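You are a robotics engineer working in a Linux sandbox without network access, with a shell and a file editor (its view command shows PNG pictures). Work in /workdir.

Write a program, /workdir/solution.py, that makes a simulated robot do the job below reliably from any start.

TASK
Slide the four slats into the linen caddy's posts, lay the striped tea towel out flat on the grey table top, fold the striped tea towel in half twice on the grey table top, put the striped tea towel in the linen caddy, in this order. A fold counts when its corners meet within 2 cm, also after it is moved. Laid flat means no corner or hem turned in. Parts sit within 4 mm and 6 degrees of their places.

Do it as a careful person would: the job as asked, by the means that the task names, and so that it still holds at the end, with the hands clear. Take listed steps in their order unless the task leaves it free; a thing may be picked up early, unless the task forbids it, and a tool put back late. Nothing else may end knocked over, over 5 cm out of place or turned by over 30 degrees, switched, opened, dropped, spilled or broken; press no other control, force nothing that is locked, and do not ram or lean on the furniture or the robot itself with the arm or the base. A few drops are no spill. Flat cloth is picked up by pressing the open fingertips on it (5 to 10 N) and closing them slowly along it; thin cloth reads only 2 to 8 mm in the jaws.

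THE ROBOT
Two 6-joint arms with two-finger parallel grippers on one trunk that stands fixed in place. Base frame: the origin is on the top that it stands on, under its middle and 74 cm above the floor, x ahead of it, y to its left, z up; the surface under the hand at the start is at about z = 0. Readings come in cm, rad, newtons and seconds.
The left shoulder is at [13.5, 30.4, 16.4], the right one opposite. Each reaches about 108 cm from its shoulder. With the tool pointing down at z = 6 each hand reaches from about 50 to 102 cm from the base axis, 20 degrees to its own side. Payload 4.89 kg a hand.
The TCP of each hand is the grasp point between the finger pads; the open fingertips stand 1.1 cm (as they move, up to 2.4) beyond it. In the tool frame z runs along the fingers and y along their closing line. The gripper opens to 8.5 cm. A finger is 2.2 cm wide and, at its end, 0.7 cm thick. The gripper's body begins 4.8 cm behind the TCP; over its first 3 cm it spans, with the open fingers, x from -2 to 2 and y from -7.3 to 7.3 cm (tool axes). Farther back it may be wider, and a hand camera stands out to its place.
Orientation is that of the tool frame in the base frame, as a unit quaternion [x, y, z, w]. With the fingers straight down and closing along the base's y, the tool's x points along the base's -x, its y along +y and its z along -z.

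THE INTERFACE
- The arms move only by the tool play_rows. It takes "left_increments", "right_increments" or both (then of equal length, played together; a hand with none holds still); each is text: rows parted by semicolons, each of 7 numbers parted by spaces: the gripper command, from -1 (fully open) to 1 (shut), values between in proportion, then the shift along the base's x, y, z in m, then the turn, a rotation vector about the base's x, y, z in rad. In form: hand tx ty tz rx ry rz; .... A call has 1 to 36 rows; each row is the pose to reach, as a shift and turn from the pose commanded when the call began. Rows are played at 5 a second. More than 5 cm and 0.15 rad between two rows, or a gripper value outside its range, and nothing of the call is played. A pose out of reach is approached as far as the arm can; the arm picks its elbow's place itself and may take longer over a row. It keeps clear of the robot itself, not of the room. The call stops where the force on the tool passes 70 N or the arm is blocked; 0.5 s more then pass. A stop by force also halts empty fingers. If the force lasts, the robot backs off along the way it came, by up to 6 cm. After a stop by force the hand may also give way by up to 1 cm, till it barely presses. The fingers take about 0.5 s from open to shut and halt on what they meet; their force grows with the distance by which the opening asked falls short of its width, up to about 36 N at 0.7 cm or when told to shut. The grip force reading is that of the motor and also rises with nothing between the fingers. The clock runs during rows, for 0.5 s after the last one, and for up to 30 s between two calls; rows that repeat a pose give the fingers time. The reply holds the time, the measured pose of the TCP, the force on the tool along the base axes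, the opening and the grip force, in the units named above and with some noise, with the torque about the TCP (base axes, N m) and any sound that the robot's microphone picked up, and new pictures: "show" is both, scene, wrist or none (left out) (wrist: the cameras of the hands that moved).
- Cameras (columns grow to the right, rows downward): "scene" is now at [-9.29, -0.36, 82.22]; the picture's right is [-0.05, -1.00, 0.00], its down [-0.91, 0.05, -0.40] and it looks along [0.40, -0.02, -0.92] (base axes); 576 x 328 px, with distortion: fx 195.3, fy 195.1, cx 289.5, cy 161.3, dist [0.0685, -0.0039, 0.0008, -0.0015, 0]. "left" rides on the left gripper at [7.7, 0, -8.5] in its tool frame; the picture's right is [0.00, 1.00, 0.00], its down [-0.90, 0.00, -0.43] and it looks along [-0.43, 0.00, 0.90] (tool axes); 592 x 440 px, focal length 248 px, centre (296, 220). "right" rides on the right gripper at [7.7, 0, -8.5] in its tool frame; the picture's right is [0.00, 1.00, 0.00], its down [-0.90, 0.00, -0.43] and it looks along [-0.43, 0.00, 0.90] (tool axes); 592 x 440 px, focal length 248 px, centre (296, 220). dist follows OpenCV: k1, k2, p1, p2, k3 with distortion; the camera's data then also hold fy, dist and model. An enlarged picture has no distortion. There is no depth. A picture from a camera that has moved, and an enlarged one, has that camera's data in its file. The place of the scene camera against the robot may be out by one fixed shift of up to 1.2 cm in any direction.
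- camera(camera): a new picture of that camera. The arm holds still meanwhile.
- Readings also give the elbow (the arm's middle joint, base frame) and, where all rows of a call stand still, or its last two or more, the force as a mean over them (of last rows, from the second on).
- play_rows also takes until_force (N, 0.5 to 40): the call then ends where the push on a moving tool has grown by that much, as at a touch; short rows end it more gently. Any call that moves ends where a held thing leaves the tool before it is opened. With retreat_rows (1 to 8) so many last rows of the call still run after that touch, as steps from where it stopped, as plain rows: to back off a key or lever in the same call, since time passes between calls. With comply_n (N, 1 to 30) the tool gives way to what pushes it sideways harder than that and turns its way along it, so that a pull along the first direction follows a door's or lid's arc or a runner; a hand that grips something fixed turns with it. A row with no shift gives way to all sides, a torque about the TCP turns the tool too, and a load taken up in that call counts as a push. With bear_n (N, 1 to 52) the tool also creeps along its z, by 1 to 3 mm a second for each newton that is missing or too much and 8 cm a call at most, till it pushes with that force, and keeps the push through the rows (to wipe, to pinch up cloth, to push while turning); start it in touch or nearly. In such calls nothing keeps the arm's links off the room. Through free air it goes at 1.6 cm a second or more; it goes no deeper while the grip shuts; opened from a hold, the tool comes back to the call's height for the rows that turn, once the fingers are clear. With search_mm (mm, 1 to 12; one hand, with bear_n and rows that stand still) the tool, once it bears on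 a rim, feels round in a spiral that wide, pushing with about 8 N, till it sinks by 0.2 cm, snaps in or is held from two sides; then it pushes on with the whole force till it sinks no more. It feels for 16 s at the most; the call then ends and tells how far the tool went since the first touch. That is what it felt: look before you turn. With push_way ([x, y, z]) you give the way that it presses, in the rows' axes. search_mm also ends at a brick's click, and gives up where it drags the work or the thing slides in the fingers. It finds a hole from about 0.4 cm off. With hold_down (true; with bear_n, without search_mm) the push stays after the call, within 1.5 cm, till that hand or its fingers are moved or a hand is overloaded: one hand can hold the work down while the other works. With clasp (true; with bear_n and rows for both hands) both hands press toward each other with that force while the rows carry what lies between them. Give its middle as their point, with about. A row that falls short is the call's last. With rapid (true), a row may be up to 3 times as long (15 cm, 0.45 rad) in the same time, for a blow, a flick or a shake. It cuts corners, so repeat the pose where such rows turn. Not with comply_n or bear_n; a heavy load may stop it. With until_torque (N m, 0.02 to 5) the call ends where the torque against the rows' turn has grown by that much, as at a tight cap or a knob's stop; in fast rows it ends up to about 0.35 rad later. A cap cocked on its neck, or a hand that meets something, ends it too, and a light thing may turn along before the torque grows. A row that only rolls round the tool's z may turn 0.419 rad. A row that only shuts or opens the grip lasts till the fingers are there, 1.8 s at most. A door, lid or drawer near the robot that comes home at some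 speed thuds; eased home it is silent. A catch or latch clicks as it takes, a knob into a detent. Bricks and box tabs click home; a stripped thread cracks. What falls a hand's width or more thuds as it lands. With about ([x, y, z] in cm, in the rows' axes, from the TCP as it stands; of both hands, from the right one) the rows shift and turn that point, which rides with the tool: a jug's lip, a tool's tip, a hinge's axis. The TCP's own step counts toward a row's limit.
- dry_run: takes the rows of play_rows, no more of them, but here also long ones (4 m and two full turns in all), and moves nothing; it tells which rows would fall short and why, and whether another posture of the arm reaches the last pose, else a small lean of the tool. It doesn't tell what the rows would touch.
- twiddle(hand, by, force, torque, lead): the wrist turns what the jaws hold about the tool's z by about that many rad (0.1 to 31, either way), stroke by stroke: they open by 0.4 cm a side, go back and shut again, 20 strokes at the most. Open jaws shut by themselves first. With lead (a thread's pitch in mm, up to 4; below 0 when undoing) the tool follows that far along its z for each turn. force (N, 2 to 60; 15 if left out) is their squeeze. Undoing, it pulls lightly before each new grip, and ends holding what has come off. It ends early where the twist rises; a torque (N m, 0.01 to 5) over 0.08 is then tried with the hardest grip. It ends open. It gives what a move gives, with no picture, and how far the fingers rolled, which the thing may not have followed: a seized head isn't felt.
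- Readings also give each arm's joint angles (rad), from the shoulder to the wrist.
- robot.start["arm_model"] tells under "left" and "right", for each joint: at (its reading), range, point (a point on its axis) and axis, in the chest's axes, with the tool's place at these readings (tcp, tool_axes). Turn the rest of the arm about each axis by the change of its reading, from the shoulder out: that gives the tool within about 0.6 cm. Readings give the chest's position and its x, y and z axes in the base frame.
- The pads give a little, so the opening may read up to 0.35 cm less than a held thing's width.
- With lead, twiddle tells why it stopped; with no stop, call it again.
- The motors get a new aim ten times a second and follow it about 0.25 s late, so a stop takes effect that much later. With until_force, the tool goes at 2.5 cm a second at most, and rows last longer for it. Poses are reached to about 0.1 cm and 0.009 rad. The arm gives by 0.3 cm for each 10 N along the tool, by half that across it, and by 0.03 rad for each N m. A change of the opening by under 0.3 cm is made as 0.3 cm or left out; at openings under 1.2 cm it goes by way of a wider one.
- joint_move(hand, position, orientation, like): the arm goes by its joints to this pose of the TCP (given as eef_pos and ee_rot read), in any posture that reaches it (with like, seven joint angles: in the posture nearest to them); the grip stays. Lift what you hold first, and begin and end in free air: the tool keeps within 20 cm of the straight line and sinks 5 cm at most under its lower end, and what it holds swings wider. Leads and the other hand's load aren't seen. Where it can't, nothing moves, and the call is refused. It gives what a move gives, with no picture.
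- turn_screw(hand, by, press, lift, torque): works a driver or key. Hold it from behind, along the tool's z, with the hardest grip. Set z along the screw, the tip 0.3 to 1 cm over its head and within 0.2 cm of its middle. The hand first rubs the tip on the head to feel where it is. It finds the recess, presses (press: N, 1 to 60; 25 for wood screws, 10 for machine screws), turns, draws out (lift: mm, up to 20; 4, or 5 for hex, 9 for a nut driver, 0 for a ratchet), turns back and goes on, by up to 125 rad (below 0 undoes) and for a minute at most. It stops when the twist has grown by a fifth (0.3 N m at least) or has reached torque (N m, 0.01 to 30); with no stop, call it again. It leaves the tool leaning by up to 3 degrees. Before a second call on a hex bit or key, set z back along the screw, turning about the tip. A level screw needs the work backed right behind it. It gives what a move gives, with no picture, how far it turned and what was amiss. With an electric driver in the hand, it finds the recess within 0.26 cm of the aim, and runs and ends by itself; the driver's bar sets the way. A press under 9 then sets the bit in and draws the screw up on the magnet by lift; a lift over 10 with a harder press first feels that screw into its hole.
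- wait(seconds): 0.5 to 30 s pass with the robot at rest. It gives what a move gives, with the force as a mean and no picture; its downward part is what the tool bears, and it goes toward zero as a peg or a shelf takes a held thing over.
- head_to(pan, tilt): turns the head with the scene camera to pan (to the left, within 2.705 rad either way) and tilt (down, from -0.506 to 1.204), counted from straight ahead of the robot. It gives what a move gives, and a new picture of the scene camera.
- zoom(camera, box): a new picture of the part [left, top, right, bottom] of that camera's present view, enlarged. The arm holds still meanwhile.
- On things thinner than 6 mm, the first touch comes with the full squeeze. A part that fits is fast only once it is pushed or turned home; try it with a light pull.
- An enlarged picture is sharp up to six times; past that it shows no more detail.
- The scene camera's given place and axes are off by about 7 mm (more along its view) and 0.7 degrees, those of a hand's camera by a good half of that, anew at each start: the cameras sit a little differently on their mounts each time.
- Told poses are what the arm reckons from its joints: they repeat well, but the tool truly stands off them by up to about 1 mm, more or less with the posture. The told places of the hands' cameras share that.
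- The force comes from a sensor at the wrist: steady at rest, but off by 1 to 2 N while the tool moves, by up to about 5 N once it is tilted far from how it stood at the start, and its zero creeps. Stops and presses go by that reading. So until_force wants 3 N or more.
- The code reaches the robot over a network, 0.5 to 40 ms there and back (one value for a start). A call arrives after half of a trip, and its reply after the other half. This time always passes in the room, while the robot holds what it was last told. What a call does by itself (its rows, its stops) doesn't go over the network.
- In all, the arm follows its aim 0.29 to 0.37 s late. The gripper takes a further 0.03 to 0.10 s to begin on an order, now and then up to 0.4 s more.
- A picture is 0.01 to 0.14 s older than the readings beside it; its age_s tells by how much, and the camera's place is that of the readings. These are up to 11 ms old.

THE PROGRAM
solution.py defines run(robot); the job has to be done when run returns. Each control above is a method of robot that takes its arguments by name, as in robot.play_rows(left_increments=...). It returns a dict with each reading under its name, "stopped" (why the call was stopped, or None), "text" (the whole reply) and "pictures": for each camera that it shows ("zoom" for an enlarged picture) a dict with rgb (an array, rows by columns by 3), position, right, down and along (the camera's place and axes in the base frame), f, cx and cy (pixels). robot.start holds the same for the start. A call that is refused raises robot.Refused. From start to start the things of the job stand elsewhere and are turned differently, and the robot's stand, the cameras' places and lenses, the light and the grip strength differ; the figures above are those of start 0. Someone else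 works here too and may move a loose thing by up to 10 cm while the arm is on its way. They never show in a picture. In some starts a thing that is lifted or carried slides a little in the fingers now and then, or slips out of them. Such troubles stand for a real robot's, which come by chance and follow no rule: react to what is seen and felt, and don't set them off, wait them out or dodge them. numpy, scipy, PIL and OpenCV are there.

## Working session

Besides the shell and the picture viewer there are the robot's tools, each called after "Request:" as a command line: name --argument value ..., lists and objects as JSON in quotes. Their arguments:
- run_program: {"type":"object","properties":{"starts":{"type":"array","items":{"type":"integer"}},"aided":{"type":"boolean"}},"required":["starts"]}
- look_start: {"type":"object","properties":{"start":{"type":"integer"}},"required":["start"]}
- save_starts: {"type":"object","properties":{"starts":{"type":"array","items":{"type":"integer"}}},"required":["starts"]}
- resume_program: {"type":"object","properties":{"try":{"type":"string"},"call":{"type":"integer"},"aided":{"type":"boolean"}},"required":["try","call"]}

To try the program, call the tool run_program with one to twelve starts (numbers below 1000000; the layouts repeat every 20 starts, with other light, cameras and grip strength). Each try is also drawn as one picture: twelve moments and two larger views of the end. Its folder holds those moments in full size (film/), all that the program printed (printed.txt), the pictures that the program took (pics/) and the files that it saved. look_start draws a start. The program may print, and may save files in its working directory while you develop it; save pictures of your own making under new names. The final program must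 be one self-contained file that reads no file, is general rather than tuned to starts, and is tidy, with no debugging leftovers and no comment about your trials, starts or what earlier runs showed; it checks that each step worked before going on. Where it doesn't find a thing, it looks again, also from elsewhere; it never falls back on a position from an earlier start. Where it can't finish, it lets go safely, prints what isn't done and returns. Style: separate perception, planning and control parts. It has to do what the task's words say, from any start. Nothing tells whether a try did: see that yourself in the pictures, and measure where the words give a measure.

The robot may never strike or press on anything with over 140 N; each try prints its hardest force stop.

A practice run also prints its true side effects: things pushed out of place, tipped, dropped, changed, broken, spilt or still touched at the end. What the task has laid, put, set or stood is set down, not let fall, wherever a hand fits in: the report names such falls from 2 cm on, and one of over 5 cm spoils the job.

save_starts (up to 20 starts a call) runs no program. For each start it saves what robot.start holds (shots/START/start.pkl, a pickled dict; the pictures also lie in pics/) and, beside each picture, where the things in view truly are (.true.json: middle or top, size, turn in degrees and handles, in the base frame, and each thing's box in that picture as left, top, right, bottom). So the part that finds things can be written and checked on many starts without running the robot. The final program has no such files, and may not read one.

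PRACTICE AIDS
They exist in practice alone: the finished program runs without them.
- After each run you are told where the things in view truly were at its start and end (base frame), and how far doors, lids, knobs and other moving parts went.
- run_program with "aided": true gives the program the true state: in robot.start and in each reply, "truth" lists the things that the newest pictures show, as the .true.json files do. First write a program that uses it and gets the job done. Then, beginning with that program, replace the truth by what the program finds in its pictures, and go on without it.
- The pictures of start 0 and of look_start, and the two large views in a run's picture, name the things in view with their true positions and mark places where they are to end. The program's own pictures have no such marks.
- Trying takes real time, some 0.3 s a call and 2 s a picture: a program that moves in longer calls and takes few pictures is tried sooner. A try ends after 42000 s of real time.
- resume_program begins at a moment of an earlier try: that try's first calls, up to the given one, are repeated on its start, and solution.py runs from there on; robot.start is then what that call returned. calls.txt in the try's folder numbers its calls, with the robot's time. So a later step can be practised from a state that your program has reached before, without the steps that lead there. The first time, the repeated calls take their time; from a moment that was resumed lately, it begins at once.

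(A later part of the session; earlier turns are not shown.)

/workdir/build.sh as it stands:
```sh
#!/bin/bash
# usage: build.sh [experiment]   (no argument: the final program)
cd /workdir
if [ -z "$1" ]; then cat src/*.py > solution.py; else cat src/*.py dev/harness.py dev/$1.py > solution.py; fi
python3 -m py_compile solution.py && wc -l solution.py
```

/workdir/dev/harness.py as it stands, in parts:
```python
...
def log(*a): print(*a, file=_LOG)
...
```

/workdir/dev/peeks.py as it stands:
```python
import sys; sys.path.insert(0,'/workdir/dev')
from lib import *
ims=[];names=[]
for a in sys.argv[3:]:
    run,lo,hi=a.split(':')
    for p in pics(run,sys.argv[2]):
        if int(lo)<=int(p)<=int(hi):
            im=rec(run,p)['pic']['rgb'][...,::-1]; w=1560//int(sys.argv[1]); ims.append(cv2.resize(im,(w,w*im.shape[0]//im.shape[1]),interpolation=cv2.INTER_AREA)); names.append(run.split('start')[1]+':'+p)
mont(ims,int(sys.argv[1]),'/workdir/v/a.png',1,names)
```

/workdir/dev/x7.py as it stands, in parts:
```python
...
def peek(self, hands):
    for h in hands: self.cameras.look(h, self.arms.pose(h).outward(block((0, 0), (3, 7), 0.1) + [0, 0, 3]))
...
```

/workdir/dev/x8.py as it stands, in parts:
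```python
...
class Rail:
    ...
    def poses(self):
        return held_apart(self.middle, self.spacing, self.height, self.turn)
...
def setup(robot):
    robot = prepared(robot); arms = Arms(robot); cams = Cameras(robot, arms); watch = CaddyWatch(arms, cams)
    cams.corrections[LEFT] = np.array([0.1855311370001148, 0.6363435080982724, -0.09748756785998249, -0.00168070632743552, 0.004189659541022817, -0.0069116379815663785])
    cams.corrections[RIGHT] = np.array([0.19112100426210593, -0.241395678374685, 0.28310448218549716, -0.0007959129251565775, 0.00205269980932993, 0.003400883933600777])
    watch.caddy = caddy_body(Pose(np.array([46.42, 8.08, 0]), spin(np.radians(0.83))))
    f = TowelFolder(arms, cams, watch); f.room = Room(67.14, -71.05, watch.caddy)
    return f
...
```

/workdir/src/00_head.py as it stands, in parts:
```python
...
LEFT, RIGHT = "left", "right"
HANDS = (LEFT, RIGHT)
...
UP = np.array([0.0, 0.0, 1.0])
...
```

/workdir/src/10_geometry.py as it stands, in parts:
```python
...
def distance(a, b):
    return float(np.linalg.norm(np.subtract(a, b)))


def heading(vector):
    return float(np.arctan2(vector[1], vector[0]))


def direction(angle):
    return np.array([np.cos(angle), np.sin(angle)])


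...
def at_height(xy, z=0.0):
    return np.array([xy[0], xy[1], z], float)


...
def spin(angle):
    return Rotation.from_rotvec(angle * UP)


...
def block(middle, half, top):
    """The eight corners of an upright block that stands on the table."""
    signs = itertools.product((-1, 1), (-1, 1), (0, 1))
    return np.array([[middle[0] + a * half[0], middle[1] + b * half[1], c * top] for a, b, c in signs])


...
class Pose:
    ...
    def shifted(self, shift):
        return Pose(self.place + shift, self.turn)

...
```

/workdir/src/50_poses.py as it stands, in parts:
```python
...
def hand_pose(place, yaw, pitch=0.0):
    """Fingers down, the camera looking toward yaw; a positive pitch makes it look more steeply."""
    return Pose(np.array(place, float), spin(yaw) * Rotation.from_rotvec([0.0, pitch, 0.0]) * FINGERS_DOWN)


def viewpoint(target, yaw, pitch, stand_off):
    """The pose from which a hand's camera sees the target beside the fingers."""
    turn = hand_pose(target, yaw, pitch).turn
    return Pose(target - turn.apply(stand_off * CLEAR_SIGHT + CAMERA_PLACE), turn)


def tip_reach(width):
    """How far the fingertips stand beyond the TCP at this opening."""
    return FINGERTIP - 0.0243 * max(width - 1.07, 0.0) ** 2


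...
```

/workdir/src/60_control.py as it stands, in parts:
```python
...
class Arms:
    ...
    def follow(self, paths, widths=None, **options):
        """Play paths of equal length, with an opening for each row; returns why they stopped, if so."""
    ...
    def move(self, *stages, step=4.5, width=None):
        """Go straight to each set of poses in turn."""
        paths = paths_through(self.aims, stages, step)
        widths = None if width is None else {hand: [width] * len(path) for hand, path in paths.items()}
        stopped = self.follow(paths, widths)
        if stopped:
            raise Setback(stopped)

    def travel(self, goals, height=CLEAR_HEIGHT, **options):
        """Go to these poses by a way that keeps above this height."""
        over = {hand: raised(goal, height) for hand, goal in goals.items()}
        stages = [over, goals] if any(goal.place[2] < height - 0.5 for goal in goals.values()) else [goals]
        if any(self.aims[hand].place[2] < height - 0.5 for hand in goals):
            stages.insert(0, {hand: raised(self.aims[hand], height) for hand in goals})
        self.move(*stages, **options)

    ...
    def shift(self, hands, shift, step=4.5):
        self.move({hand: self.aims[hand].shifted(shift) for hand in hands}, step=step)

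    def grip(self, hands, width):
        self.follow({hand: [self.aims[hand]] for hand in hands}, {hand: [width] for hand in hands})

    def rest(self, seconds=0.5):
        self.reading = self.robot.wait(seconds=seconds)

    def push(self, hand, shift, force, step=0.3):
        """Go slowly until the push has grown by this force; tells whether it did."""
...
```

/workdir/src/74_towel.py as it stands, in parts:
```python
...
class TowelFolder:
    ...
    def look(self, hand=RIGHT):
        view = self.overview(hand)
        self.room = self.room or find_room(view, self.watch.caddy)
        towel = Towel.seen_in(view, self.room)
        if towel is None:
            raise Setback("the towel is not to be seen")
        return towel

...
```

Request:
resume_program --try "016_start1" --call 122 --aided true

```text
start 1: the program ran to its end; ended at 262 s after 16 calls; force stops 0; side effects: striped tea towel is still touched; picture: runs/019_start1/film.png
truly, at the start (base frame, cm): linen caddy middle [46.4, 8.1, 3.2], turned 91.0 degrees; long green slat middle [46.7, 23.8, 3.3], turned -177.0 degrees; short green slat middle [46.6, 27.2, 3.3], turned -177.0 degrees; short green slat middle [46.4, 30.5, 3.3], turned -177.0 degrees; long green slat middle [46.2, 33.9, 3.3], turned -177.0 degrees; striped tea towel middle [44.3, -27.4, 2.1], its own corners [[32.4, -29.8, 0.1], [35.9, -20.3, 0.1], [41.0, -20.1, 0.1], [53.1, -34.0, 0.1]], 21% lying open; grey table top top [27.0, -11.0, 0.0], turned 90.0 degrees; linen caddy top [46.4, 8.1, 0.8], turned 91.0 degrees; slat rack middle [46.5, 28.9, 1.1], turned 93.0 degrees
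truly, at the end (base frame, cm): linen caddy middle [46.4, 8.1, 3.2], turned 91.0 degrees; long green slat middle [46.7, 23.8, 3.3], turned -177.0 degrees; short green slat middle [46.6, 27.2, 3.3], turned -177.0 degrees; short green slat middle [46.4, 30.5, 3.3], turned -177.0 degrees; long green slat middle [46.2, 33.9, 3.3], turned -177.0 degrees; striped tea towel middle [46.1, -23.3, 10.9], its own corners [[57.2, -25.4, 3.6], [57.5, -22.2, 4.6], [55.8, -22.3, 3.0], [56.3, -22.4, 3.1]], 9% lying open; grey table top top [27.0, -11.0, 0.0], turned 90.0 degrees; linen caddy top [46.4, 8.1, 0.8], turned 91.0 degrees
```

Request:
resume_program --try "016_start1" --call 122 --aided true

```text
start 1: the program ran to its end; ended at 266 s after 26 calls; force stops 0; side effects: striped tea towel is still touched; picture: runs/020_start1/film.png
truly, at the start (base frame, cm): linen caddy middle [46.4, 8.1, 3.2], turned 91.0 degrees; long green slat middle [46.7, 23.8, 3.3], turned -177.0 degrees; short green slat middle [46.6, 27.2, 3.3], turned -177.0 degrees; short green slat middle [46.4, 30.5, 3.3], turned -177.0 degrees; long green slat middle [46.2, 33.9, 3.3], turned -177.0 degrees; striped tea towel middle [44.3, -27.4, 2.1], its own corners [[32.4, -29.8, 0.1], [35.9, -20.3, 0.1], [41.0, -20.1, 0.1], [53.1, -34.0, 0.1]], 21% lying open; grey table top top [27.0, -11.0, 0.0], turned 90.0 degrees; linen caddy top [46.4, 8.1, 0.8], turned 91.0 degrees; slat rack middle [46.5, 28.9, 1.1], turned 93.0 degrees
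truly, at the end (base frame, cm): linen caddy middle [46.4, 8.1, 3.2], turned 91.0 degrees; long green slat middle [46.7, 23.8, 3.3], turned -177.0 degrees; short green slat middle [46.6, 27.2, 3.3], turned -177.0 degrees; short green slat middle [46.4, 30.5, 3.3], turned -177.0 degrees; long green slat middle [46.2, 33.9, 3.3], turned -177.0 degrees; striped tea towel middle [43.0, -22.7, 10.0], its own corners [[56.2, -25.8, 3.9], [56.2, -22.2, 4.8], [40.7, -16.2, 0.2], [47.6, -24.8, 0.1]], 14% lying open; grey table top top [27.0, -11.0, 0.0], turned 90.0 degrees; linen caddy top [46.4, 8.1, 0.8], turned 91.0 degrees
```

```bash
cd /workdir; for r in 017 018 019 020; do tail -n +5 runs/${r}_start1/log.txt | sed 's/ T\[[^]]*\]//g; s/STOP.*//; s/\[[0-9.]*, -[0-9.]*, \([0-9.]*\)\] y[-0-9.]*/z\1/g' | cut -c1-150; done
```

```text
{'press': 0.28, 'aside': 1.5, 'w': 5.0, 'step': 0.55, 'bear': 0, 'single': True, 'fade': 0.06}
#5 t=239.7 go/travel/move | l z3.94 F[-0.3, 0.3, 0.0] op5.03 | r z3.91 F[0.7, 1.2, 0.1] op5.03 
#6 t=242.0 go/push | l z2.41 F[-0.7, 0.8, 1.5] op5.03 
#7 t=244.2 go/push | r z2.31 F[0.8, 0.3, 1.6] op5.03 
#8 PIC left go/peek/look ([[56.4, -38.6, 2.5], [57.4, -8.4, 1.3], [57.1, -8.4, 0.4], [56.2, -39.6, 0.1]], 0.51, 2.5)
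#9 t=245.1 go | l z2.37 F[-1.2, 1.4, 4.4] op5.03 | r z2.27 F[-0.8, 0.0, 7.8] op5.08 
#10 t=246.7 go | l z2.47 F[-1.2, 0.9, 4.2] op4.35 | r z2.39 F[0.5, 1.6, 3.8] op4.28 
#11 t=247.8 go | l z2.52 F[0.8, -0.1, 4.5] op3.81 | r z2.48 F[0.8, 0.4, 2.8] op3.84 
#12 t=248.8 go | l z2.6 F[-0.8, -0.8, 3.6] op3.2 | r z2.52 F[-3.3, 1.6, 15.7] op3.25 
#13 t=250.1 go | l z2.64 F[0.8, 0.0, 4.0] op2.72 | r z2.59 F[0.4, 0.3, 2.4] op2.72 
#14 t=251.2 go | l z2.68 F[-0.7, 0.5, 4.3] op2.12 | r z2.64 F[0.3, 0.5, 1.3] op2.07 
#15 t=252.3 go | l z2.71 F[0.6, 0.4, 3.3] op1.56 | r z2.61 F[-1.8, 0.5, 7.5] op1.56 
#16 t=254.1 go | l z2.76 F[-1.1, -0.8, 4.4] op1.28 | r z2.68 F[0.6, 0.9, 1.6] op1.09 
#17 t=255.9 go | l z2.83 F[-1.1, 0.0, 5.2] op1.04 | r z2.69 F[0.8, 0.3, 1.7] op0.8 
#18 t=261.6 go | l z2.83 F[-0.9, 1.3, 4.9] op0.88 | r z2.58 F[-7.4, -2.0, 31.3] op0.8 
#19 PIC left go/peek/look ([[57.2, -36.9, 2.4], [57.8, -10.9, 1.2], [57.4, -10.1, 0.4], [56.9, -38.0, 0.1]], 0.45, 2.8)
#20 t=263.2 go/shift/move | l z4.03 F[-0.6, 0.6, -0.7] op0.77 | r z3.98 F[0.8, 0.5, -0.3] op0.15 
#21 PIC left go/peek/look ([[57.3, -36.6, 2.3], [58.0, -11.3, 1.1], [57.6, -10.8, 0.3], [57.0, -37.7, 0.1]], 0.45, 3.3)
#22 t=266.1 go/shift/move | l z20.06 F[-0.4, 0.5, -0.8] op0.77 | r z19.92 F[0.5, 0.9, -0.8] op0.15 
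#23 t=267.1 go/rest | l z20.05 F[-0.6, 0.3, -1.0] op0.77 | r z19.91 F[0.7, 0.7, -0.7] op0.15 
#24 PIC left go/peek/look ([[57.5, -25.0, 4.0], [58.0, -21.6, 5.7], [57.0, -21.7, 3.7], [56.7, -22.1, 3.6]], 0.1, 19.1)
{'press': 0.55, 'aside': 1.5, 'w': 5.0, 'step': 0.55, 'bear': 0, 'single': True, 'fade': 0.06}
#5 t=239.7 go/travel/move | l z3.93 F[-0.4, 0.5, 0.1] op5.03 | r z3.98 F[0.1, 1.2, 0.3] op5.03 
#6 t=242.0 go/push | l z2.38 F[-0.5, 0.4, 1.3] op5.03 
#7 t=244.2 go/push | r z2.29 F[0.3, 0.7, 1.9] op5.03 
#8 PIC left go/peek/look ([[56.4, -38.6, 2.5], [57.4, -8.4, 1.3], [57.1, -8.4, 0.4], [56.2, -39.6, 0.1]], 0.51, 2.5)
#9 t=245.1 go | l z2.35 F[-1.9, 1.6, 8.5] op5.08 | r z2.24 F[0.2, 0.3, 12.4] op5.08 
#10 t=246.7 go | l z2.47 F[-0.9, 1.6, 8.6] op4.32 | r z2.36 F[-4.7, 0.2, 23.7] op4.4 
#11 t=247.8 go | l z2.52 F[-0.1, 1.3, 10.0] op3.88 | r z2.46 F[1.5, 0.6, 4.9] op3.81 
#12 t=248.9 go | l z2.58 F[0.4, -1.3, 6.2] op3.28 | r z2.49 F[-9.9, -1.8, 39.1] op3.25 
#13 t=249.8 go | l z2.62 F[-2.4, 1.8, 11.0] op2.72 | r z2.59 F[2.0, 0.0, 3.3] op2.72 
#14 t=250.9 go | l z2.67 F[0.3, 0.2, 6.8] op2.12 | r z2.63 F[1.4, 0.8, 2.3] op2.16 
#15 t=252.2 go | l z2.69 F[-0.7, -0.6, 7.1] op1.6 | r z2.64 F[0.6, 0.4, 3.1] op1.51 
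#16 t=254.0 go | l z2.71 F[-1.3, 0.8, 7.2] op1.28 | r z2.63 F[2.3, 1.0, 6.9] op1.04 
#17 t=255.7 go | l z2.73 F[-1.9, 1.6, 8.7] op1.09 | r z2.62 F[1.2, 0.9, 6.6] op0.53 
#18 t=256.8 go | l z2.76 F[-1.8, 0.7, 8.4] op0.83 | r z2.63 F[2.1, 0.5, 2.3] op0.2 
#19 PIC left go/peek/look ([[56.9, -36.8, 2.4], [57.8, -10.9, 1.2], [57.3, -10.2, 0.4], [56.5, -37.9, 0.1]], 0.45, 2.7)
#20 t=257.8 go/shift/move | l z3.82 F[-0.6, 0.6, 0.4] op0.53 | r z3.64 F[0.3, 0.3, -0.6] op0.2 
#21 PIC left go/peek/look ([[57.1, -36.5, 2.4], [58.0, -11.3, 1.1], [57.5, -10.6, 0.4], [56.7, -37.7, 0.1]], 0.45, 3.5)
#22 t=260.7 go/shift/move | l z19.77 F[-0.4, 0.1, -0.8] op0.41 | r z19.69 F[0.5, 0.6, -0.4] op0.2 
#23 t=261.7 go/rest | l z19.77 F[-0.5, 0.2, -0.5] op0.41 | r z19.68 F[0.4, 0.7, -0.7] op0.2 
#24 PIC left go/peek/look ([[57.7, -24.9, 4.1], [57.4, -21.7, 4.6], [56.1, -21.9, 3.4], [56.6, -22.0, 3.4]], 0.09, 19.1)
{'press': 0.28, 'aside': 1.5, 'w': 5.0, 'step': 0.55, 'bear': 9, 'single': True, 'fade': 0.06}
#5 t=239.7 go/travel/move | l z3.93 F[-0.4, 0.5, 0.1] op5.03 | r z3.98 F[0.1, 1.2, 0.3] op5.03 
#6 t=242.0 go/push | l z2.38 F[-0.4, 0.8, 1.5] op5.03 
#7 t=244.2 go/push | r z2.29 F[0.4, 0.8, 1.7] op5.03 
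#8 PIC left go/peek/look ([[56.4, -38.6, 2.5], [57.4, -8.4, 1.3], [57.1, -8.4, 0.4], [56.2, -39.6, 0.1]], 0.51, 2.5)
#9 t=252.5 go | l z2.7 F[0.4, 0.1, 9.0] op0.77 
#10 t=256.8 go | r z2.59 F[-8.5, -1.6, 37.4] op0.2 
#11 PIC left go/peek/look ([[57.1, -36.7, 2.4], [58.0, -10.9, 1.1], [57.4, -10.4, 0.5], [56.6, -37.8, 0.1]], 0.45, 2.7)
#12 t=258.4 go/shift/move | l z3.61 F[-0.7, 0.5, -1.0] op0.41 | r z3.9 F[0.3, 0.5, -0.9] op0.2 
#13 PIC left go/peek/look ([[57.2, -36.5, 2.4], [58.0, -11.1, 1.3], [57.4, -10.4, 0.4], [56.7, -37.7, 0.1]], 0.45, 3.5)
#14 t=261.3 go/shift/move | l z19.6 F[-0.5, 0.4, -0.7] op0.41 | r z19.93 F[0.8, 0.4, -0.5] op0.2 
#15 t=262.3 go/rest | l z19.6 F[-0.4, 0.2, -0.7] op0.41 | r z19.93 F[0.8, 0.4, -0.6] op0.2 
#16 PIC left go/peek/look ([[57.2, -25.4, 3.6], [57.5, -22.2, 4.6], [55.8, -22.3, 3.0], [56.3, -22.4, 3.1]], 0.09, 19.3)
{'press': 0.4, 'aside': 2.5, 'w': 6.5, 'step': 0.55, 'bear': 0, 'single': True, 'fade': 0.06}
#5 t=239.8 go/travel/move | l z3.95 F[-0.5, 0.3, 0.1] op6.53 | r z3.95 F[0.1, 1.1, 0.2] op6.53 
#6 t=242.2 go/push | l z2.04 F[-0.8, 0.4, 1.6] op6.56 
#7 t=244.6 go/push | r z1.97 F[0.3, 0.2, 1.7] op6.56 
#8 PIC left go/peek/look ([[56.4, -38.6, 2.5], [57.4, -8.4, 1.3], [57.1, -8.4, 0.4], [56.2, -39.6, 0.1]], 0.52, 2.5)
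#9 t=245.6 go | l z2.0 F[-1.4, 1.3, 6.0] op6.56 | r z1.9 F[-2.4, 0.2, 10.2] op6.6 
#10 t=247.2 go | l z2.21 F[0.7, 0.3, 6.6] op5.8 | r z2.1 F[0.4, -0.1, 11.3] op5.8 
#11 t=248.7 go | l z2.29 F[1.0, 0.3, 7.1] op5.24 | r z2.23 F[-1.4, 2.2, 16.8] op5.29 
#12 t=250.3 go | l z2.41 F[0.7, 0.6, 5.5] op4.67 | r z2.31 F[-2.4, 0.8, 17.6] op4.67 
#13 t=251.7 go | l z2.51 F[0.6, 0.4, 4.7] op4.0 | r z2.44 F[-1.0, 0.3, 7.5] op4.05 
#14 t=253.3 go | l z2.6 F[0.1, 0.6, 5.8] op3.43 | r z2.49 F[0.7, 1.0, 7.1] op3.52 
#15 t=254.6 go | l z2.65 F[-0.4, -0.6, 5.1] op2.84 | r z2.54 F[0.7, 1.8, 8.6] op2.96 
#16 t=255.7 go | l z2.66 F[-1.3, 0.4, 5.5] op2.28 | r z2.64 F[0.4, -0.2, 1.7] op2.24 
#17 t=256.8 go | l z2.68 F[0.1, 0.2, 4.2] op1.72 | r z2.59 F[-12.5, -0.8, 44.1] op1.68 
#18 t=258.6 go | l z2.7 F[-1.3, -0.7, 3.1] op1.33 | r z2.65 F[1.6, 0.1, 3.6] op1.16 
#19 t=260.3 go | l z2.69 F[-1.6, -0.7, 5.5] op1.16 | r z2.65 F[2.1, 0.9, 3.3] op0.65 
#20 t=261.4 go | l z2.71 F[-0.6, 0.6, 3.4] op1.16 | r z2.6 F[-5.8, -0.3, 32.6] op0.32 
#21 PIC left go/peek/look ([[56.5, -36.3, 2.3], [57.4, -11.2, 1.3], [56.8, -10.5, 0.5], [56.0, -37.5, 0.1]], 0.43, 3.1)
#22 t=262.4 go/shift/move | l z3.94 F[-0.4, 0.3, -0.6] op1.16 | r z3.79 F[0.3, 0.9, 0.1] op0.32 
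#23 PIC left go/peek/look ([[56.1, -36.3, 2.3], [56.9, -11.0, 1.2], [56.4, -10.5, 0.4], [55.5, -37.5, 0.1]], 0.43, 4.2)
#24 t=265.3 go/shift/move | l z19.93 F[-0.7, 0.1, -0.6] op1.16 | r z19.83 F[0.3, 0.9, -1.1] op0.32 
#25 t=266.3 go/rest | l z19.93 F[-0.6, 0.4, -0.6] op1.16 | r z19.82 F[0.3, 0.9, -0.8] op0.32 
#26 PIC left go/peek/look ([[56.2, -25.8, 3.9], [56.2, -22.2, 4.8], [40.7, -16.2, 0.2], [47.6, -24.8, 0.1]], 0.14, 20.0)
```

```bash
cd /workdir && sed '/^P = dict/,$d' dev/x6.py > dev/x8.py && cat >> dev/x8.py <<'E'
P = dict(press=0.4, aside=2.0, w=5.0, step=0.55, fade=0.06, off=0.0)
N = int(os.path.basename(os.getcwd())[:3])
P.update({21: {}, 22: dict(w=4.0, press=0.7)}[N])
def go(robot):
    f = setup(robot); arms = f.arms; log(P)
    mid, way = np.array([45.9, -23.15 + P['off']]), direction(np.radians(-2.0))
    near, far = mid - (11.6 - 1.5) * way, mid + (11.6 - P['aside']) * way
    pose = Rail((near + far) / 2, distance(near, far), 0.0, heading(way) - np.pi / 2).poses()[LEFT]; width = P['w']
    edge = at_height(mid + 11.3 * way, 1.0)
    pose = Pose(pose.place, spin(np.pi) * pose.turn)
    arms.move({RIGHT: hand_pose([75, -45, 30], 1.5)}, {RIGHT: viewpoint(edge, 2.8, -0.95, 26.0)})
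    def see(): f.cameras.look(RIGHT, block(edge, (1, 4), 4) + [0, 0, max(arms.aims[LEFT].place[2] - 4, -0.5)])
    arms.travel({LEFT: pose.shifted(1.5 * UP)}, width=width)
    arms.push(LEFT, -2.8 * UP, 4.0)
    parts = np.linspace(0.0, 1.0, int(width / P['step']) + 1); widths = width * (1 - parts)
    depths = P['press'] - P['fade'] * parts - 0.02 * (np.arange(len(parts)) % 2) + tip_reach(width) - [tip_reach(w) for w in widths]
    base = dict(arms.aims)
    for d, w in zip(depths, widths): arms.follow({LEFT: [base[LEFT].shifted(-d * UP)]}, {LEFT: [w]}); see()
    arms.shift([LEFT], 1.5 * UP); see()
    arms.shift([LEFT], 3 * UP, step=2.0); arms.rest(); see()
E
./build.sh x8
```

```text
1800 solution.py
```

Request:
resume_program --try "016_start1" --call 122 --aided true

```text
start 1: the program ran to its end; ended at 262 s after 32 calls; force stops 0; side effects: striped tea towel is still touched; picture: runs/021_start1/film.png
truly, at the start (base frame, cm): linen caddy middle [46.4, 8.1, 3.2], turned 91.0 degrees; long green slat middle [46.7, 23.8, 3.3], turned -177.0 degrees; short green slat middle [46.6, 27.2, 3.3], turned -177.0 degrees; short green slat middle [46.4, 30.5, 3.3], turned -177.0 degrees; long green slat middle [46.2, 33.9, 3.3], turned -177.0 degrees; striped tea towel middle [44.3, -27.4, 2.1], its own corners [[32.4, -29.8, 0.1], [35.9, -20.3, 0.1], [41.0, -20.1, 0.1], [53.1, -34.0, 0.1]], 21% lying open; grey table top top [27.0, -11.0, 0.0], turned 90.0 degrees; linen caddy top [46.4, 8.1, 0.8], turned 91.0 degrees; slat rack middle [46.5, 28.9, 1.1], turned 93.0 degrees
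truly, at the end (base frame, cm): linen caddy middle [46.4, 8.1, 3.2], turned 91.0 degrees; long green slat middle [46.7, 23.8, 3.3], turned -177.0 degrees; short green slat middle [46.6, 27.2, 3.3], turned -177.0 degrees; short green slat middle [46.4, 30.5, 3.3], turned -177.0 degrees; long green slat middle [46.2, 33.9, 3.3], turned -177.0 degrees; striped tea towel middle [47.3, -23.4, 1.1], its own corners [[58.9, -34.7, 2.4], [59.8, -12.9, 1.2], [59.0, -11.4, 0.4], [58.6, -36.0, 0.1]], 46% lying open; grey table top top [27.0, -11.0, 0.0], turned 90.0 degrees; linen caddy top [46.4, 8.1, 0.8], turned 91.0 degrees
```

```bash
cd /workdir; for r in 021; do tail -n +5 runs/${r}_start1/log.txt | sed 's/ T\[[^]]*\]//g; s/STOP.*//; s/\[[0-9.]*, -[0-9.]*, \([0-9.]*\)\] y[-0-9.]*/z\1/g' | cut -c1-130; done; python3 dev/peeks.py 4 see 021_start1:5:100
```

```text
{'press': 0.4, 'aside': 2.0, 'w': 5.0, 'step': 0.55, 'fade': 0.06, 'off': 0.0}
#5 t=239.5 go/move | r z14.07 F[-0.8, -0.8, -0.5] op8.52 
#6 t=244.8 go/travel/move | l z4.0 F[-0.1, 0.0, -0.3] op5.03 
#7 t=247.0 go/push | l z2.41 F[-0.2, 0.2, 1.4] op5.03 
#8 t=247.9 go | l z2.35 F[-1.5, -0.6, 7.5] op5.03 
#9 PIC right go/see/look ([[56.4, -38.6, 2.5], [57.4, -8.4, 1.3], [57.1, -8.4, 0.4], [56.2, -39.6, 0.1]], 0.52, 2.5)
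#10 t=249.5 go | l z2.45 F[-1.3, -1.2, 7.4] op4.4 
#11 PIC right go/see/look ([[56.7, -38.4, 2.5], [57.6, -8.8, 1.3], [57.3, -8.7, 0.4], [56.3, -39.4, 0.1]], 0.51, 2.5)
#12 t=250.7 go | l z2.53 F[-0.8, -0.5, 7.7] op3.84 
#13 PIC right go/see/look ([[56.9, -38.0, 2.5], [57.7, -9.1, 1.3], [57.5, -9.0, 0.4], [56.6, -39.1, 0.1]], 0.5, 2.5)
#14 t=251.8 go | l z2.6 F[-1.4, 1.5, 7.2] op3.25 
#15 PIC right go/see/look ([[57.1, -37.7, 2.5], [57.9, -9.4, 1.3], [57.6, -9.3, 0.4], [56.8, -38.8, 0.1]], 0.49, 2.5)
#16 t=252.9 go | l z2.64 F[1.0, 0.3, 7.0] op2.69 
#17 PIC right go/see/look ([[57.3, -37.4, 2.5], [58.1, -9.8, 1.3], [57.8, -9.7, 0.4], [57.1, -38.5, 0.1]], 0.49, 2.5)
#18 t=254.0 go | l z2.65 F[1.4, 0.2, 7.0] op2.12 
#19 PIC right go/see/look ([[57.5, -37.0, 2.5], [58.3, -10.1, 1.3], [58.0, -10.0, 0.5], [57.3, -38.1, 0.1]], 0.49, 2.5)
#20 t=255.1 go | l z2.68 F[-0.7, 0.4, 6.1] op1.63 
#21 PIC right go/see/look ([[57.7, -36.7, 2.5], [58.5, -10.7, 1.3], [58.2, -10.5, 0.5], [57.5, -37.8, 0.1]], 0.48, 2.5)
#22 t=256.3 go | l z2.69 F[-1.4, 1.7, 6.7] op1.24 
#23 PIC right go/see/look ([[57.7, -36.7, 2.5], [58.6, -11.0, 1.2], [58.2, -10.5, 0.5], [57.5, -37.8, 0.1]], 0.48, 2.5)
#24 t=257.9 go | l z2.74 F[-1.3, -0.3, 6.4] op1.09 
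#25 PIC right go/see/look ([[57.8, -36.7, 2.5], [58.7, -11.2, 1.2], [58.2, -10.5, 0.5], [57.5, -37.8, 0.1]], 0.48, 2.5)
#26 t=259.0 go | l z2.72 F[-1.2, 0.9, 6.0] op0.41 
#27 PIC right go/see/look ([[58.1, -36.2, 2.5], [59.0, -11.6, 1.2], [58.2, -10.5, 0.5], [57.8, -37.5, 0.1]], 0.48, 2.5)
#28 t=259.9 go/shift/move | l z3.87 F[-0.1, 0.0, -0.8] op0.41 
#29 PIC right go/see/look ([[58.2, -36.1, 2.4], [59.0, -11.6, 1.2], [58.2, -10.5, 0.5], [57.8, -37.3, 0.1]], 0.47, 3.2)
#30 t=261.2 go/shift/move | l z6.89 F[-0.1, 0.3, -0.7] op0.41 
#31 t=262.2 go/rest | l z6.88 F[0.0, 0.1, -0.9] op0.41 | r z14.06 F[-0.9, -0.4, -0.6] op8.52 
#32 PIC right go/see/look ([[58.9, -34.7, 2.4], [59.8, -12.9, 1.2], [59.0, -11.4, 0.4], [58.6, -36.0, 0.1]], 0.46, 6.0)
```

View /workdir/v/a.png

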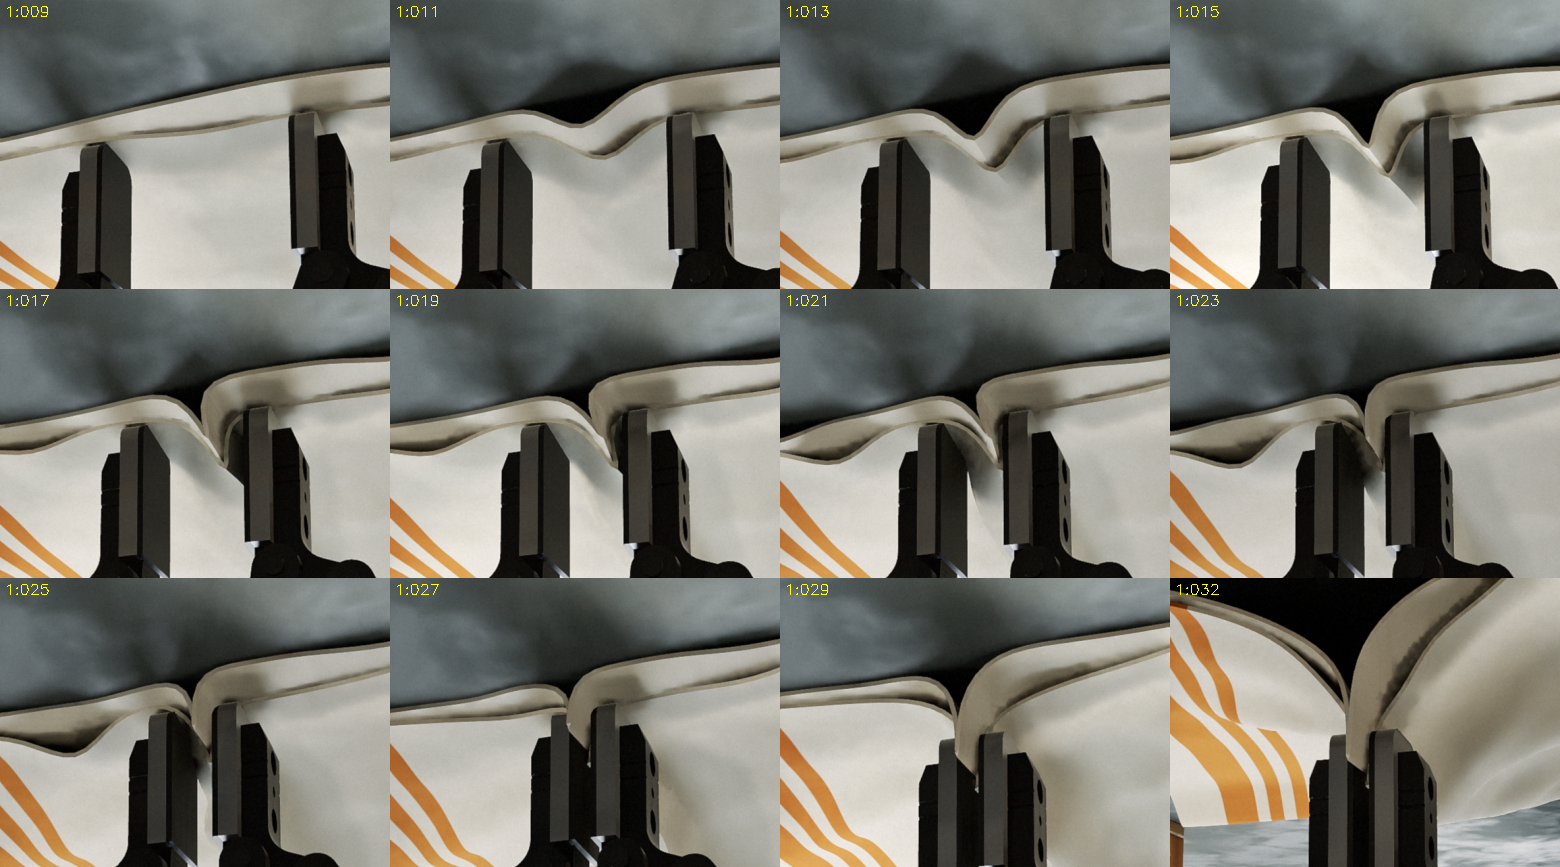

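```bash
cd /workdir && sed '/^P = dict/,$d' dev/x6.py > dev/x7.py && cat >> dev/x7.py <<'E'
P = dict(press=0.33, aside=2.2, w=5.0, step=0.55, stop=2.0, rise=0.2)
N = int(os.path.basename(os.getcwd())[:3])
P.update({22: {}, 23: dict(w=6.0, stop=2.2, rise=0.3), 24: dict(w=4.5, stop=1.8, rise=0.1)}[N])
def go(robot):
    f = setup(robot); arms = f.arms; log(P)
    mid, way = np.array([45.9, -23.15]), direction(np.radians(-2.0))
    near, far = mid - (11.6 - 1.8) * way, mid + (11.6 - P['aside']) * way
    poses = Rail((near + far) / 2, distance(near, far), 0.0, heading(way) - np.pi / 2).poses(); width = P['w']
    arms.travel({hand: pose.shifted(1.5 * UP) for hand, pose in poses.items()}, width=width)
    for hand in poses: arms.push(hand, -2.8 * UP, 4.0)
    widths = np.linspace(width, P['stop'], int((width - P['stop']) / P['step']) + 2)
    depths = P['press'] - 0.02 * (np.arange(len(widths)) % 2) + tip_reach(width) - [tip_reach(w) for w in widths]
    base = dict(arms.aims)
    arms.follow({h: [base[h].shifted(-d * UP) for d in depths] for h in HANDS}, {h: widths for h in HANDS})
    peek(f, [LEFT])
    arms.shift(HANDS, (P['press'] + P['rise']) * UP); peek(f, [LEFT])
    arms.grip(HANDS, 0.0)
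    peek(f, [LEFT])
    arms.shift(HANDS, 1.5 * UP); peek(f, HANDS)
    arms.shift(HANDS, 16 * UP, step=2.0); arms.rest(); peek(f, [LEFT])
E
./build.sh x7
cat > dev/sh.sh <<'E'
#!/bin/bash
for r in "$@"; do tail -n +5 /workdir/runs/${r}_start*/log.txt | sed 's/ T\[[^]]*\]//g; s/STOP.*//; s/\[[0-9.]*, -\?[0-9.]*, \([0-9.]*\)\] y[-0-9.]*/z\1/g' | cut -c1-140; done
E
chmod +x dev/sh.sh
```

```text
1800 solution.py
```

Request:
resume_program --try "016_start1" --call 122 --aided true

```text
start 1: the program ran to its end; ended at 258 s after 19 calls; force stops 0; side effects: striped tea towel is still touched; picture: runs/022_start1/film.png
truly, at the start (base frame, cm): linen caddy middle [46.4, 8.1, 3.2], turned 91.0 degrees; long green slat middle [46.7, 23.8, 3.3], turned -177.0 degrees; short green slat middle [46.6, 27.2, 3.3], turned -177.0 degrees; short green slat middle [46.4, 30.5, 3.3], turned -177.0 degrees; long green slat middle [46.2, 33.9, 3.3], turned -177.0 degrees; striped tea towel middle [44.3, -27.4, 2.1], its own corners [[32.4, -29.8, 0.1], [35.9, -20.3, 0.1], [41.0, -20.1, 0.1], [53.1, -34.0, 0.1]], 21% lying open; grey table top top [27.0, -11.0, 0.0], turned 90.0 degrees; linen caddy top [46.4, 8.1, 0.8], turned 91.0 degrees; slat rack middle [46.5, 28.9, 1.1], turned 93.0 degrees
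truly, at the end (base frame, cm): linen caddy middle [46.4, 8.1, 3.2], turned 91.0 degrees; long green slat middle [46.7, 23.8, 3.3], turned -177.0 degrees; short green slat middle [46.6, 27.2, 3.3], turned -177.0 degrees; short green slat middle [46.4, 30.5, 3.3], turned -177.0 degrees; long green slat middle [46.2, 33.9, 3.3], turned -177.0 degrees; striped tea towel middle [43.3, -23.0, 8.5], its own corners [[57.6, -26.6, 4.7], [57.1, -24.0, 5.3], [43.9, -14.2, 0.4], [46.7, -33.0, 0.1]], 20% lying open; grey table top top [27.0, -11.0, 0.0], turned 90.0 degrees; linen caddy top [46.4, 8.1, 0.8], turned 91.0 degrees
```

Request:
resume_program --try "016_start1" --call 122 --aided true

```text
start 1: the program ran to its end; ended at 256 s after 19 calls; force stops 0; side effects: striped tea towel is still touched; picture: runs/023_start1/film.png
truly, at the start (base frame, cm): linen caddy middle [46.4, 8.1, 3.2], turned 91.0 degrees; long green slat middle [46.7, 23.8, 3.3], turned -177.0 degrees; short green slat middle [46.6, 27.2, 3.3], turned -177.0 degrees; short green slat middle [46.4, 30.5, 3.3], turned -177.0 degrees; long green slat middle [46.2, 33.9, 3.3], turned -177.0 degrees; striped tea towel middle [44.3, -27.4, 2.1], its own corners [[32.4, -29.8, 0.1], [35.9, -20.3, 0.1], [41.0, -20.1, 0.1], [53.1, -34.0, 0.1]], 21% lying open; grey table top top [27.0, -11.0, 0.0], turned 90.0 degrees; linen caddy top [46.4, 8.1, 0.8], turned 91.0 degrees; slat rack middle [46.5, 28.9, 1.1], turned 93.0 degrees
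truly, at the end (base frame, cm): linen caddy middle [46.4, 8.1, 3.2], turned 91.0 degrees; long green slat middle [46.7, 23.8, 3.3], turned -177.0 degrees; short green slat middle [46.6, 27.2, 3.3], turned -177.0 degrees; short green slat middle [46.4, 30.5, 3.3], turned -177.0 degrees; long green slat middle [46.2, 33.9, 3.3], turned -177.0 degrees; striped tea towel middle [43.9, -23.2, 9.5], its own corners [[58.1, -25.9, 5.0], [57.5, -23.5, 5.7], [48.8, -20.5, 0.4], [48.2, -30.5, 0.1]], 14% lying open; grey table top top [27.0, -11.0, 0.0], turned 90.0 degrees; linen caddy top [46.4, 8.1, 0.8], turned 91.0 degrees
```

Request:
resume_program --try "016_start1" --call 122 --aided true

```text
start 1: the program ran to its end; ended at 258 s after 19 calls; force stops 0; side effects: striped tea towel is still touched; picture: runs/024_start1/film.png
truly, at the start (base frame, cm): linen caddy middle [46.4, 8.1, 3.2], turned 91.0 degrees; long green slat middle [46.7, 23.8, 3.3], turned -177.0 degrees; short green slat middle [46.6, 27.2, 3.3], turned -177.0 degrees; short green slat middle [46.4, 30.5, 3.3], turned -177.0 degrees; long green slat middle [46.2, 33.9, 3.3], turned -177.0 degrees; striped tea towel middle [44.3, -27.4, 2.1], its own corners [[32.4, -29.8, 0.1], [35.9, -20.3, 0.1], [41.0, -20.1, 0.1], [53.1, -34.0, 0.1]], 21% lying open; grey table top top [27.0, -11.0, 0.0], turned 90.0 degrees; linen caddy top [46.4, 8.1, 0.8], turned 91.0 degrees; slat rack middle [46.5, 28.9, 1.1], turned 93.0 degrees
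truly, at the end (base frame, cm): linen caddy middle [46.4, 8.1, 3.2], turned 91.0 degrees; long green slat middle [46.7, 23.8, 3.3], turned -177.0 degrees; short green slat middle [46.6, 27.2, 3.3], turned -177.0 degrees; short green slat middle [46.4, 30.5, 3.3], turned -177.0 degrees; long green slat middle [46.2, 33.9, 3.3], turned -177.0 degrees; striped tea towel middle [45.9, -23.3, 11.4], its own corners [[57.4, -26.1, 4.9], [56.7, -22.0, 4.2], [56.0, -22.5, 3.8], [56.5, -23.0, 3.9]], 9% lying open; grey table top top [27.0, -11.0, 0.0], turned 90.0 degrees; linen caddy top [46.4, 8.1, 0.8], turned 91.0 degrees
```

```bash
cd /workdir; dev/sh.sh 022 023 024 | grep -v "travel\|push\|shift"
```

```text
{'press': 0.33, 'aside': 2.2, 'w': 5.0, 'step': 0.55, 'stop': 2.0, 'rise': 0.2}
#8 t=246.3 go | l z2.71 F[-0.4, 0.2, 3.9] op1.96 | r z2.57 F[-8.8, -1.6, 30.6] op1.92 
#9 PIC left go/peek/look ([[56.8, -37.2, 2.5], [57.6, -10.0, 1.3], [57.3, -9.9, 0.4], [56.5, -38.2, 0.1]], 0.47, 2.5)
#11 PIC left go/peek/look ([[56.9, -37.1, 2.5], [57.7, -10.1, 1.3], [57.4, -10.0, 0.5], [56.7, -38.1, 0.1]], 0.47, 2.5)
#12 t=253.0 go/grip | l z2.9 F[-0.3, 0.2, -0.3] op1.04 | r z2.86 F[0.0, 0.6, 1.0] op0.2 
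#13 PIC left go/peek/look ([[57.2, -36.9, 2.3], [58.0, -10.8, 1.2], [57.3, -10.0, 0.5], [56.7, -38.1, 0.1]], 0.45, 2.8)
#15 PIC left go/peek/look ([[57.3, -36.6, 2.3], [58.0, -11.1, 1.2], [57.3, -10.2, 0.4], [56.7, -37.8, 0.1]], 0.45, 3.9)
#16 PIC right go/peek/look ([[57.3, -36.6, 2.3], [58.0, -11.1, 1.2], [57.3, -10.2, 0.4], [56.7, -37.8, 0.1]], 0.45, 3.9)
#18 t=257.9 go/rest | l z20.42 F[0.0, 0.3, -0.8] op1.04 | r z20.36 F[0.1, 0.4, -0.6] op0.2 
#19 PIC left go/peek/look ([[57.6, -26.6, 4.7], [57.1, -24.0, 5.3], [43.9, -14.2, 0.4], [46.7, -33.0, 0.1]], 0.2, 19.6)
{'press': 0.33, 'aside': 2.2, 'w': 6.0, 'step': 0.55, 'stop': 2.2, 'rise': 0.3}
#8 t=248.7 go | l z2.69 F[-0.1, 0.4, 4.1] op2.12 | r z2.56 F[-17.0, -1.3, 62.1] op2.12 
#9 PIC left go/peek/look ([[56.8, -36.8, 2.5], [57.6, -10.6, 1.3], [57.3, -10.5, 0.4], [56.4, -37.9, 0.1]], 0.45, 2.8)
#11 PIC left go/peek/look ([[56.8, -36.8, 2.5], [57.5, -10.5, 1.3], [57.2, -10.4, 0.4], [56.4, -37.9, 0.1]], 0.46, 3.0)
#12 t=250.9 go/grip | l z3.11 F[0.0, 0.3, -0.1] op1.09 | r z2.98 F[0.5, 0.3, 0.7] op0.32 
#13 PIC left go/peek/look ([[57.1, -36.7, 2.5], [57.7, -10.8, 1.3], [57.2, -10.5, 0.5], [56.6, -37.8, 0.1]], 0.45, 3.0)
#15 PIC left go/peek/look ([[57.1, -36.6, 2.4], [57.9, -11.3, 1.3], [57.2, -10.5, 0.4], [56.6, -37.7, 0.1]], 0.44, 4.2)
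#16 PIC right go/peek/look ([[57.1, -36.6, 2.4], [57.9, -11.3, 1.3], [57.2, -10.5, 0.4], [56.6, -37.7, 0.1]], 0.44, 4.2)
#18 t=255.8 go/rest | l z20.61 F[-0.6, 0.3, -1.1] op1.09 | r z20.41 F[0.4, 0.2, -0.8] op0.32 
#19 PIC left go/peek/look ([[58.1, -25.9, 5.0], [57.5, -23.5, 5.7], [48.8, -20.5, 0.4], [48.2, -30.5, 0.1]], 0.14, 19.8)
{'press': 0.33, 'aside': 2.2, 'w': 4.5, 'step': 0.55, 'stop': 1.8, 'rise': 0.1}
#8 t=247.0 go | l z2.71 F[0.5, 0.1, 4.1] op1.68 | r z2.65 F[2.0, 0.8, 2.2] op1.68 
#9 PIC left go/peek/look ([[57.1, -37.2, 2.5], [57.9, -10.0, 1.3], [57.6, -9.8, 0.4], [56.8, -38.3, 0.1]], 0.47, 2.5)
#11 PIC left go/peek/look ([[57.1, -37.2, 2.5], [57.8, -10.0, 1.3], [57.5, -9.8, 0.5], [56.8, -38.3, 0.1]], 0.47, 2.5)
#12 t=253.6 go/grip | l z3.01 F[0.0, 0.2, 2.0] op0.53 | r z2.79 F[1.0, 0.9, 0.0] op0.2 
#13 PIC left go/peek/look ([[57.3, -36.7, 2.2], [57.6, -10.7, 1.2], [57.1, -9.8, 0.4], [56.8, -37.9, 0.1]], 0.45, 3.0)
#15 PIC left go/peek/look ([[57.3, -36.4, 2.1], [57.4, -10.9, 1.2], [56.9, -10.1, 0.4], [56.9, -37.6, 0.1]], 0.45, 3.8)
#16 PIC right go/peek/look ([[57.3, -36.4, 2.1], [57.4, -10.9, 1.2], [56.9, -10.1, 0.4], [56.9, -37.6, 0.1]], 0.45, 3.8)
#18 t=258.5 go/rest | l z20.4 F[-0.7, 0.3, -0.8] op0.53 | r z20.24 F[0.4, 0.5, -0.7] op0.2 
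#19 PIC left go/peek/look ([[57.4, -26.1, 4.9], [56.7, -22.0, 4.2], [56.0, -22.5, 3.8], [56.5, -23.0, 3.9]], 0.09, 19.6)
```

```bash
cd /workdir && sed '/^P = dict/,$d' dev/x6.py > dev/x7.py && cat >> dev/x7.py <<'E'
P = dict(press=0.3, aside=2.2, w=5.0, step=0.55, off=0.0)
N = int(os.path.basename(os.getcwd())[:3])
P.update({25: dict(w=3.6), 26: dict(w=3.6, off=0.45), 27: dict(w=5.0), 28: dict(w=3.6, off=-0.45), 29: dict(w=7.2, off=0.3)}[N])
def go(robot):
    f = setup(robot); arms = f.arms; log(P)
    mid, way = np.array([45.9, -23.55 + P['off']]), direction(np.radians(-2.3))
    near, far = mid - (11.6 - 1.8) * way, mid + (11.6 - P['aside']) * way
    poses = Rail((near + far) / 2, distance(near, far), 0.0, heading(way) - np.pi / 2).poses(); width = P['w']
    arms.travel({hand: pose.shifted(1.5 * UP) for hand, pose in poses.items()}, width=width)
    for hand in poses: arms.push(hand, -2.8 * UP, 4.0)
    widths = np.linspace(width, 0, int(width / P['step']) + 1)
    depths = P['press'] - 0.02 * (np.arange(len(widths)) % 2) + tip_reach(width) - [tip_reach(w) for w in widths]
    base = dict(arms.aims)
    arms.follow({h: [base[h].shifted(-d * UP) for d in depths] for h in HANDS}, {h: widths for h in HANDS})
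    peek(f, [LEFT])
    arms.shift(HANDS, 17.5 * UP, step=2.0); arms.rest(); peek(f, [LEFT])
E
./build.sh x7
```

```text
1796 solution.py
```

Request:
resume_program --try "016_start1" --call 122 --aided true

```text
start 1: the program ran to its end; ended at 257 s after 12 calls; force stops 0; side effects: striped tea towel is still touched; picture: runs/025_start1/film.png
truly, at the start (base frame, cm): linen caddy middle [46.4, 8.1, 3.2], turned 91.0 degrees; long green slat middle [46.7, 23.8, 3.3], turned -177.0 degrees; short green slat middle [46.6, 27.2, 3.3], turned -177.0 degrees; short green slat middle [46.4, 30.5, 3.3], turned -177.0 degrees; long green slat middle [46.2, 33.9, 3.3], turned -177.0 degrees; striped tea towel middle [44.3, -27.4, 2.1], its own corners [[32.4, -29.8, 0.1], [35.9, -20.3, 0.1], [41.0, -20.1, 0.1], [53.1, -34.0, 0.1]], 21% lying open; grey table top top [27.0, -11.0, 0.0], turned 90.0 degrees; linen caddy top [46.4, 8.1, 0.8], turned 91.0 degrees; slat rack middle [46.5, 28.9, 1.1], turned 93.0 degrees
truly, at the end (base frame, cm): linen caddy middle [46.4, 8.1, 3.2], turned 91.0 degrees; long green slat middle [46.7, 23.8, 3.3], turned -177.0 degrees; short green slat middle [46.6, 27.2, 3.3], turned -177.0 degrees; short green slat middle [46.4, 30.5, 3.3], turned -177.0 degrees; long green slat middle [46.2, 33.9, 3.3], turned -177.0 degrees; striped tea towel middle [43.4, -23.4, 8.0], its own corners [[57.8, -25.3, 4.1], [56.7, -23.2, 3.3], [48.6, -14.8, 0.4], [46.0, -31.6, 0.1]], 18% lying open; grey table top top [27.0, -11.0, 0.0], turned 90.0 degrees; linen caddy top [46.4, 8.1, 0.8], turned 91.0 degrees
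```

Request:
resume_program --try "016_start1" --call 122 --aided true

```text
start 1: the program ran to its end; ended at 256 s after 12 calls; force stops 0; side effects: striped tea towel is still touched; picture: runs/026_start1/film.png
truly, at the start (base frame, cm): linen caddy middle [46.4, 8.1, 3.2], turned 91.0 degrees; long green slat middle [46.7, 23.8, 3.3], turned -177.0 degrees; short green slat middle [46.6, 27.2, 3.3], turned -177.0 degrees; short green slat middle [46.4, 30.5, 3.3], turned -177.0 degrees; long green slat middle [46.2, 33.9, 3.3], turned -177.0 degrees; striped tea towel middle [44.3, -27.4, 2.1], its own corners [[32.4, -29.8, 0.1], [35.9, -20.3, 0.1], [41.0, -20.1, 0.1], [53.1, -34.0, 0.1]], 21% lying open; grey table top top [27.0, -11.0, 0.0], turned 90.0 degrees; linen caddy top [46.4, 8.1, 0.8], turned 91.0 degrees; slat rack middle [46.5, 28.9, 1.1], turned 93.0 degrees
truly, at the end (base frame, cm): linen caddy middle [46.4, 8.1, 3.2], turned 91.0 degrees; long green slat middle [46.7, 23.8, 3.3], turned -177.0 degrees; short green slat middle [46.6, 27.2, 3.3], turned -177.0 degrees; short green slat middle [46.4, 30.5, 3.3], turned -177.0 degrees; long green slat middle [46.2, 33.9, 3.3], turned -177.0 degrees; striped tea towel middle [46.3, -22.8, 11.4], its own corners [[58.6, -25.6, 5.5], [56.8, -20.9, 5.2], [56.0, -21.0, 4.8], [57.0, -21.4, 4.1]], 13% lying open; grey table top top [27.0, -11.0, 0.0], turned 90.0 degrees; linen caddy top [46.4, 8.1, 0.8], turned 91.0 degrees
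```

Request:
resume_program --try "016_start1" --call 122 --aided true

```text
start 1: the program ran to its end; ended at 252 s after 12 calls; force stops 0; side effects: striped tea towel is still touched; picture: runs/027_start1/film.png
truly, at the start (base frame, cm): linen caddy middle [46.4, 8.1, 3.2], turned 91.0 degrees; long green slat middle [46.7, 23.8, 3.3], turned -177.0 degrees; short green slat middle [46.6, 27.2, 3.3], turned -177.0 degrees; short green slat middle [46.4, 30.5, 3.3], turned -177.0 degrees; long green slat middle [46.2, 33.9, 3.3], turned -177.0 degrees; striped tea towel middle [44.3, -27.4, 2.1], its own corners [[32.4, -29.8, 0.1], [35.9, -20.3, 0.1], [41.0, -20.1, 0.1], [53.1, -34.0, 0.1]], 21% lying open; grey table top top [27.0, -11.0, 0.0], turned 90.0 degrees; linen caddy top [46.4, 8.1, 0.8], turned 91.0 degrees; slat rack middle [46.5, 28.9, 1.1], turned 93.0 degrees
truly, at the end (base frame, cm): linen caddy middle [46.4, 8.1, 3.2], turned 91.0 degrees; long green slat middle [46.7, 23.8, 3.3], turned -177.0 degrees; short green slat middle [46.6, 27.2, 3.3], turned -177.0 degrees; short green slat middle [46.4, 30.5, 3.3], turned -177.0 degrees; long green slat middle [46.2, 33.9, 3.3], turned -177.0 degrees; striped tea towel middle [46.1, -23.7, 11.0], its own corners [[58.0, -27.1, 4.8], [56.5, -22.5, 4.4], [55.7, -22.9, 3.5], [57.1, -24.0, 4.2]], 12% lying open; grey table top top [27.0, -11.0, 0.0], turned 90.0 degrees; linen caddy top [46.4, 8.1, 0.8], turned 91.0 degrees
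```

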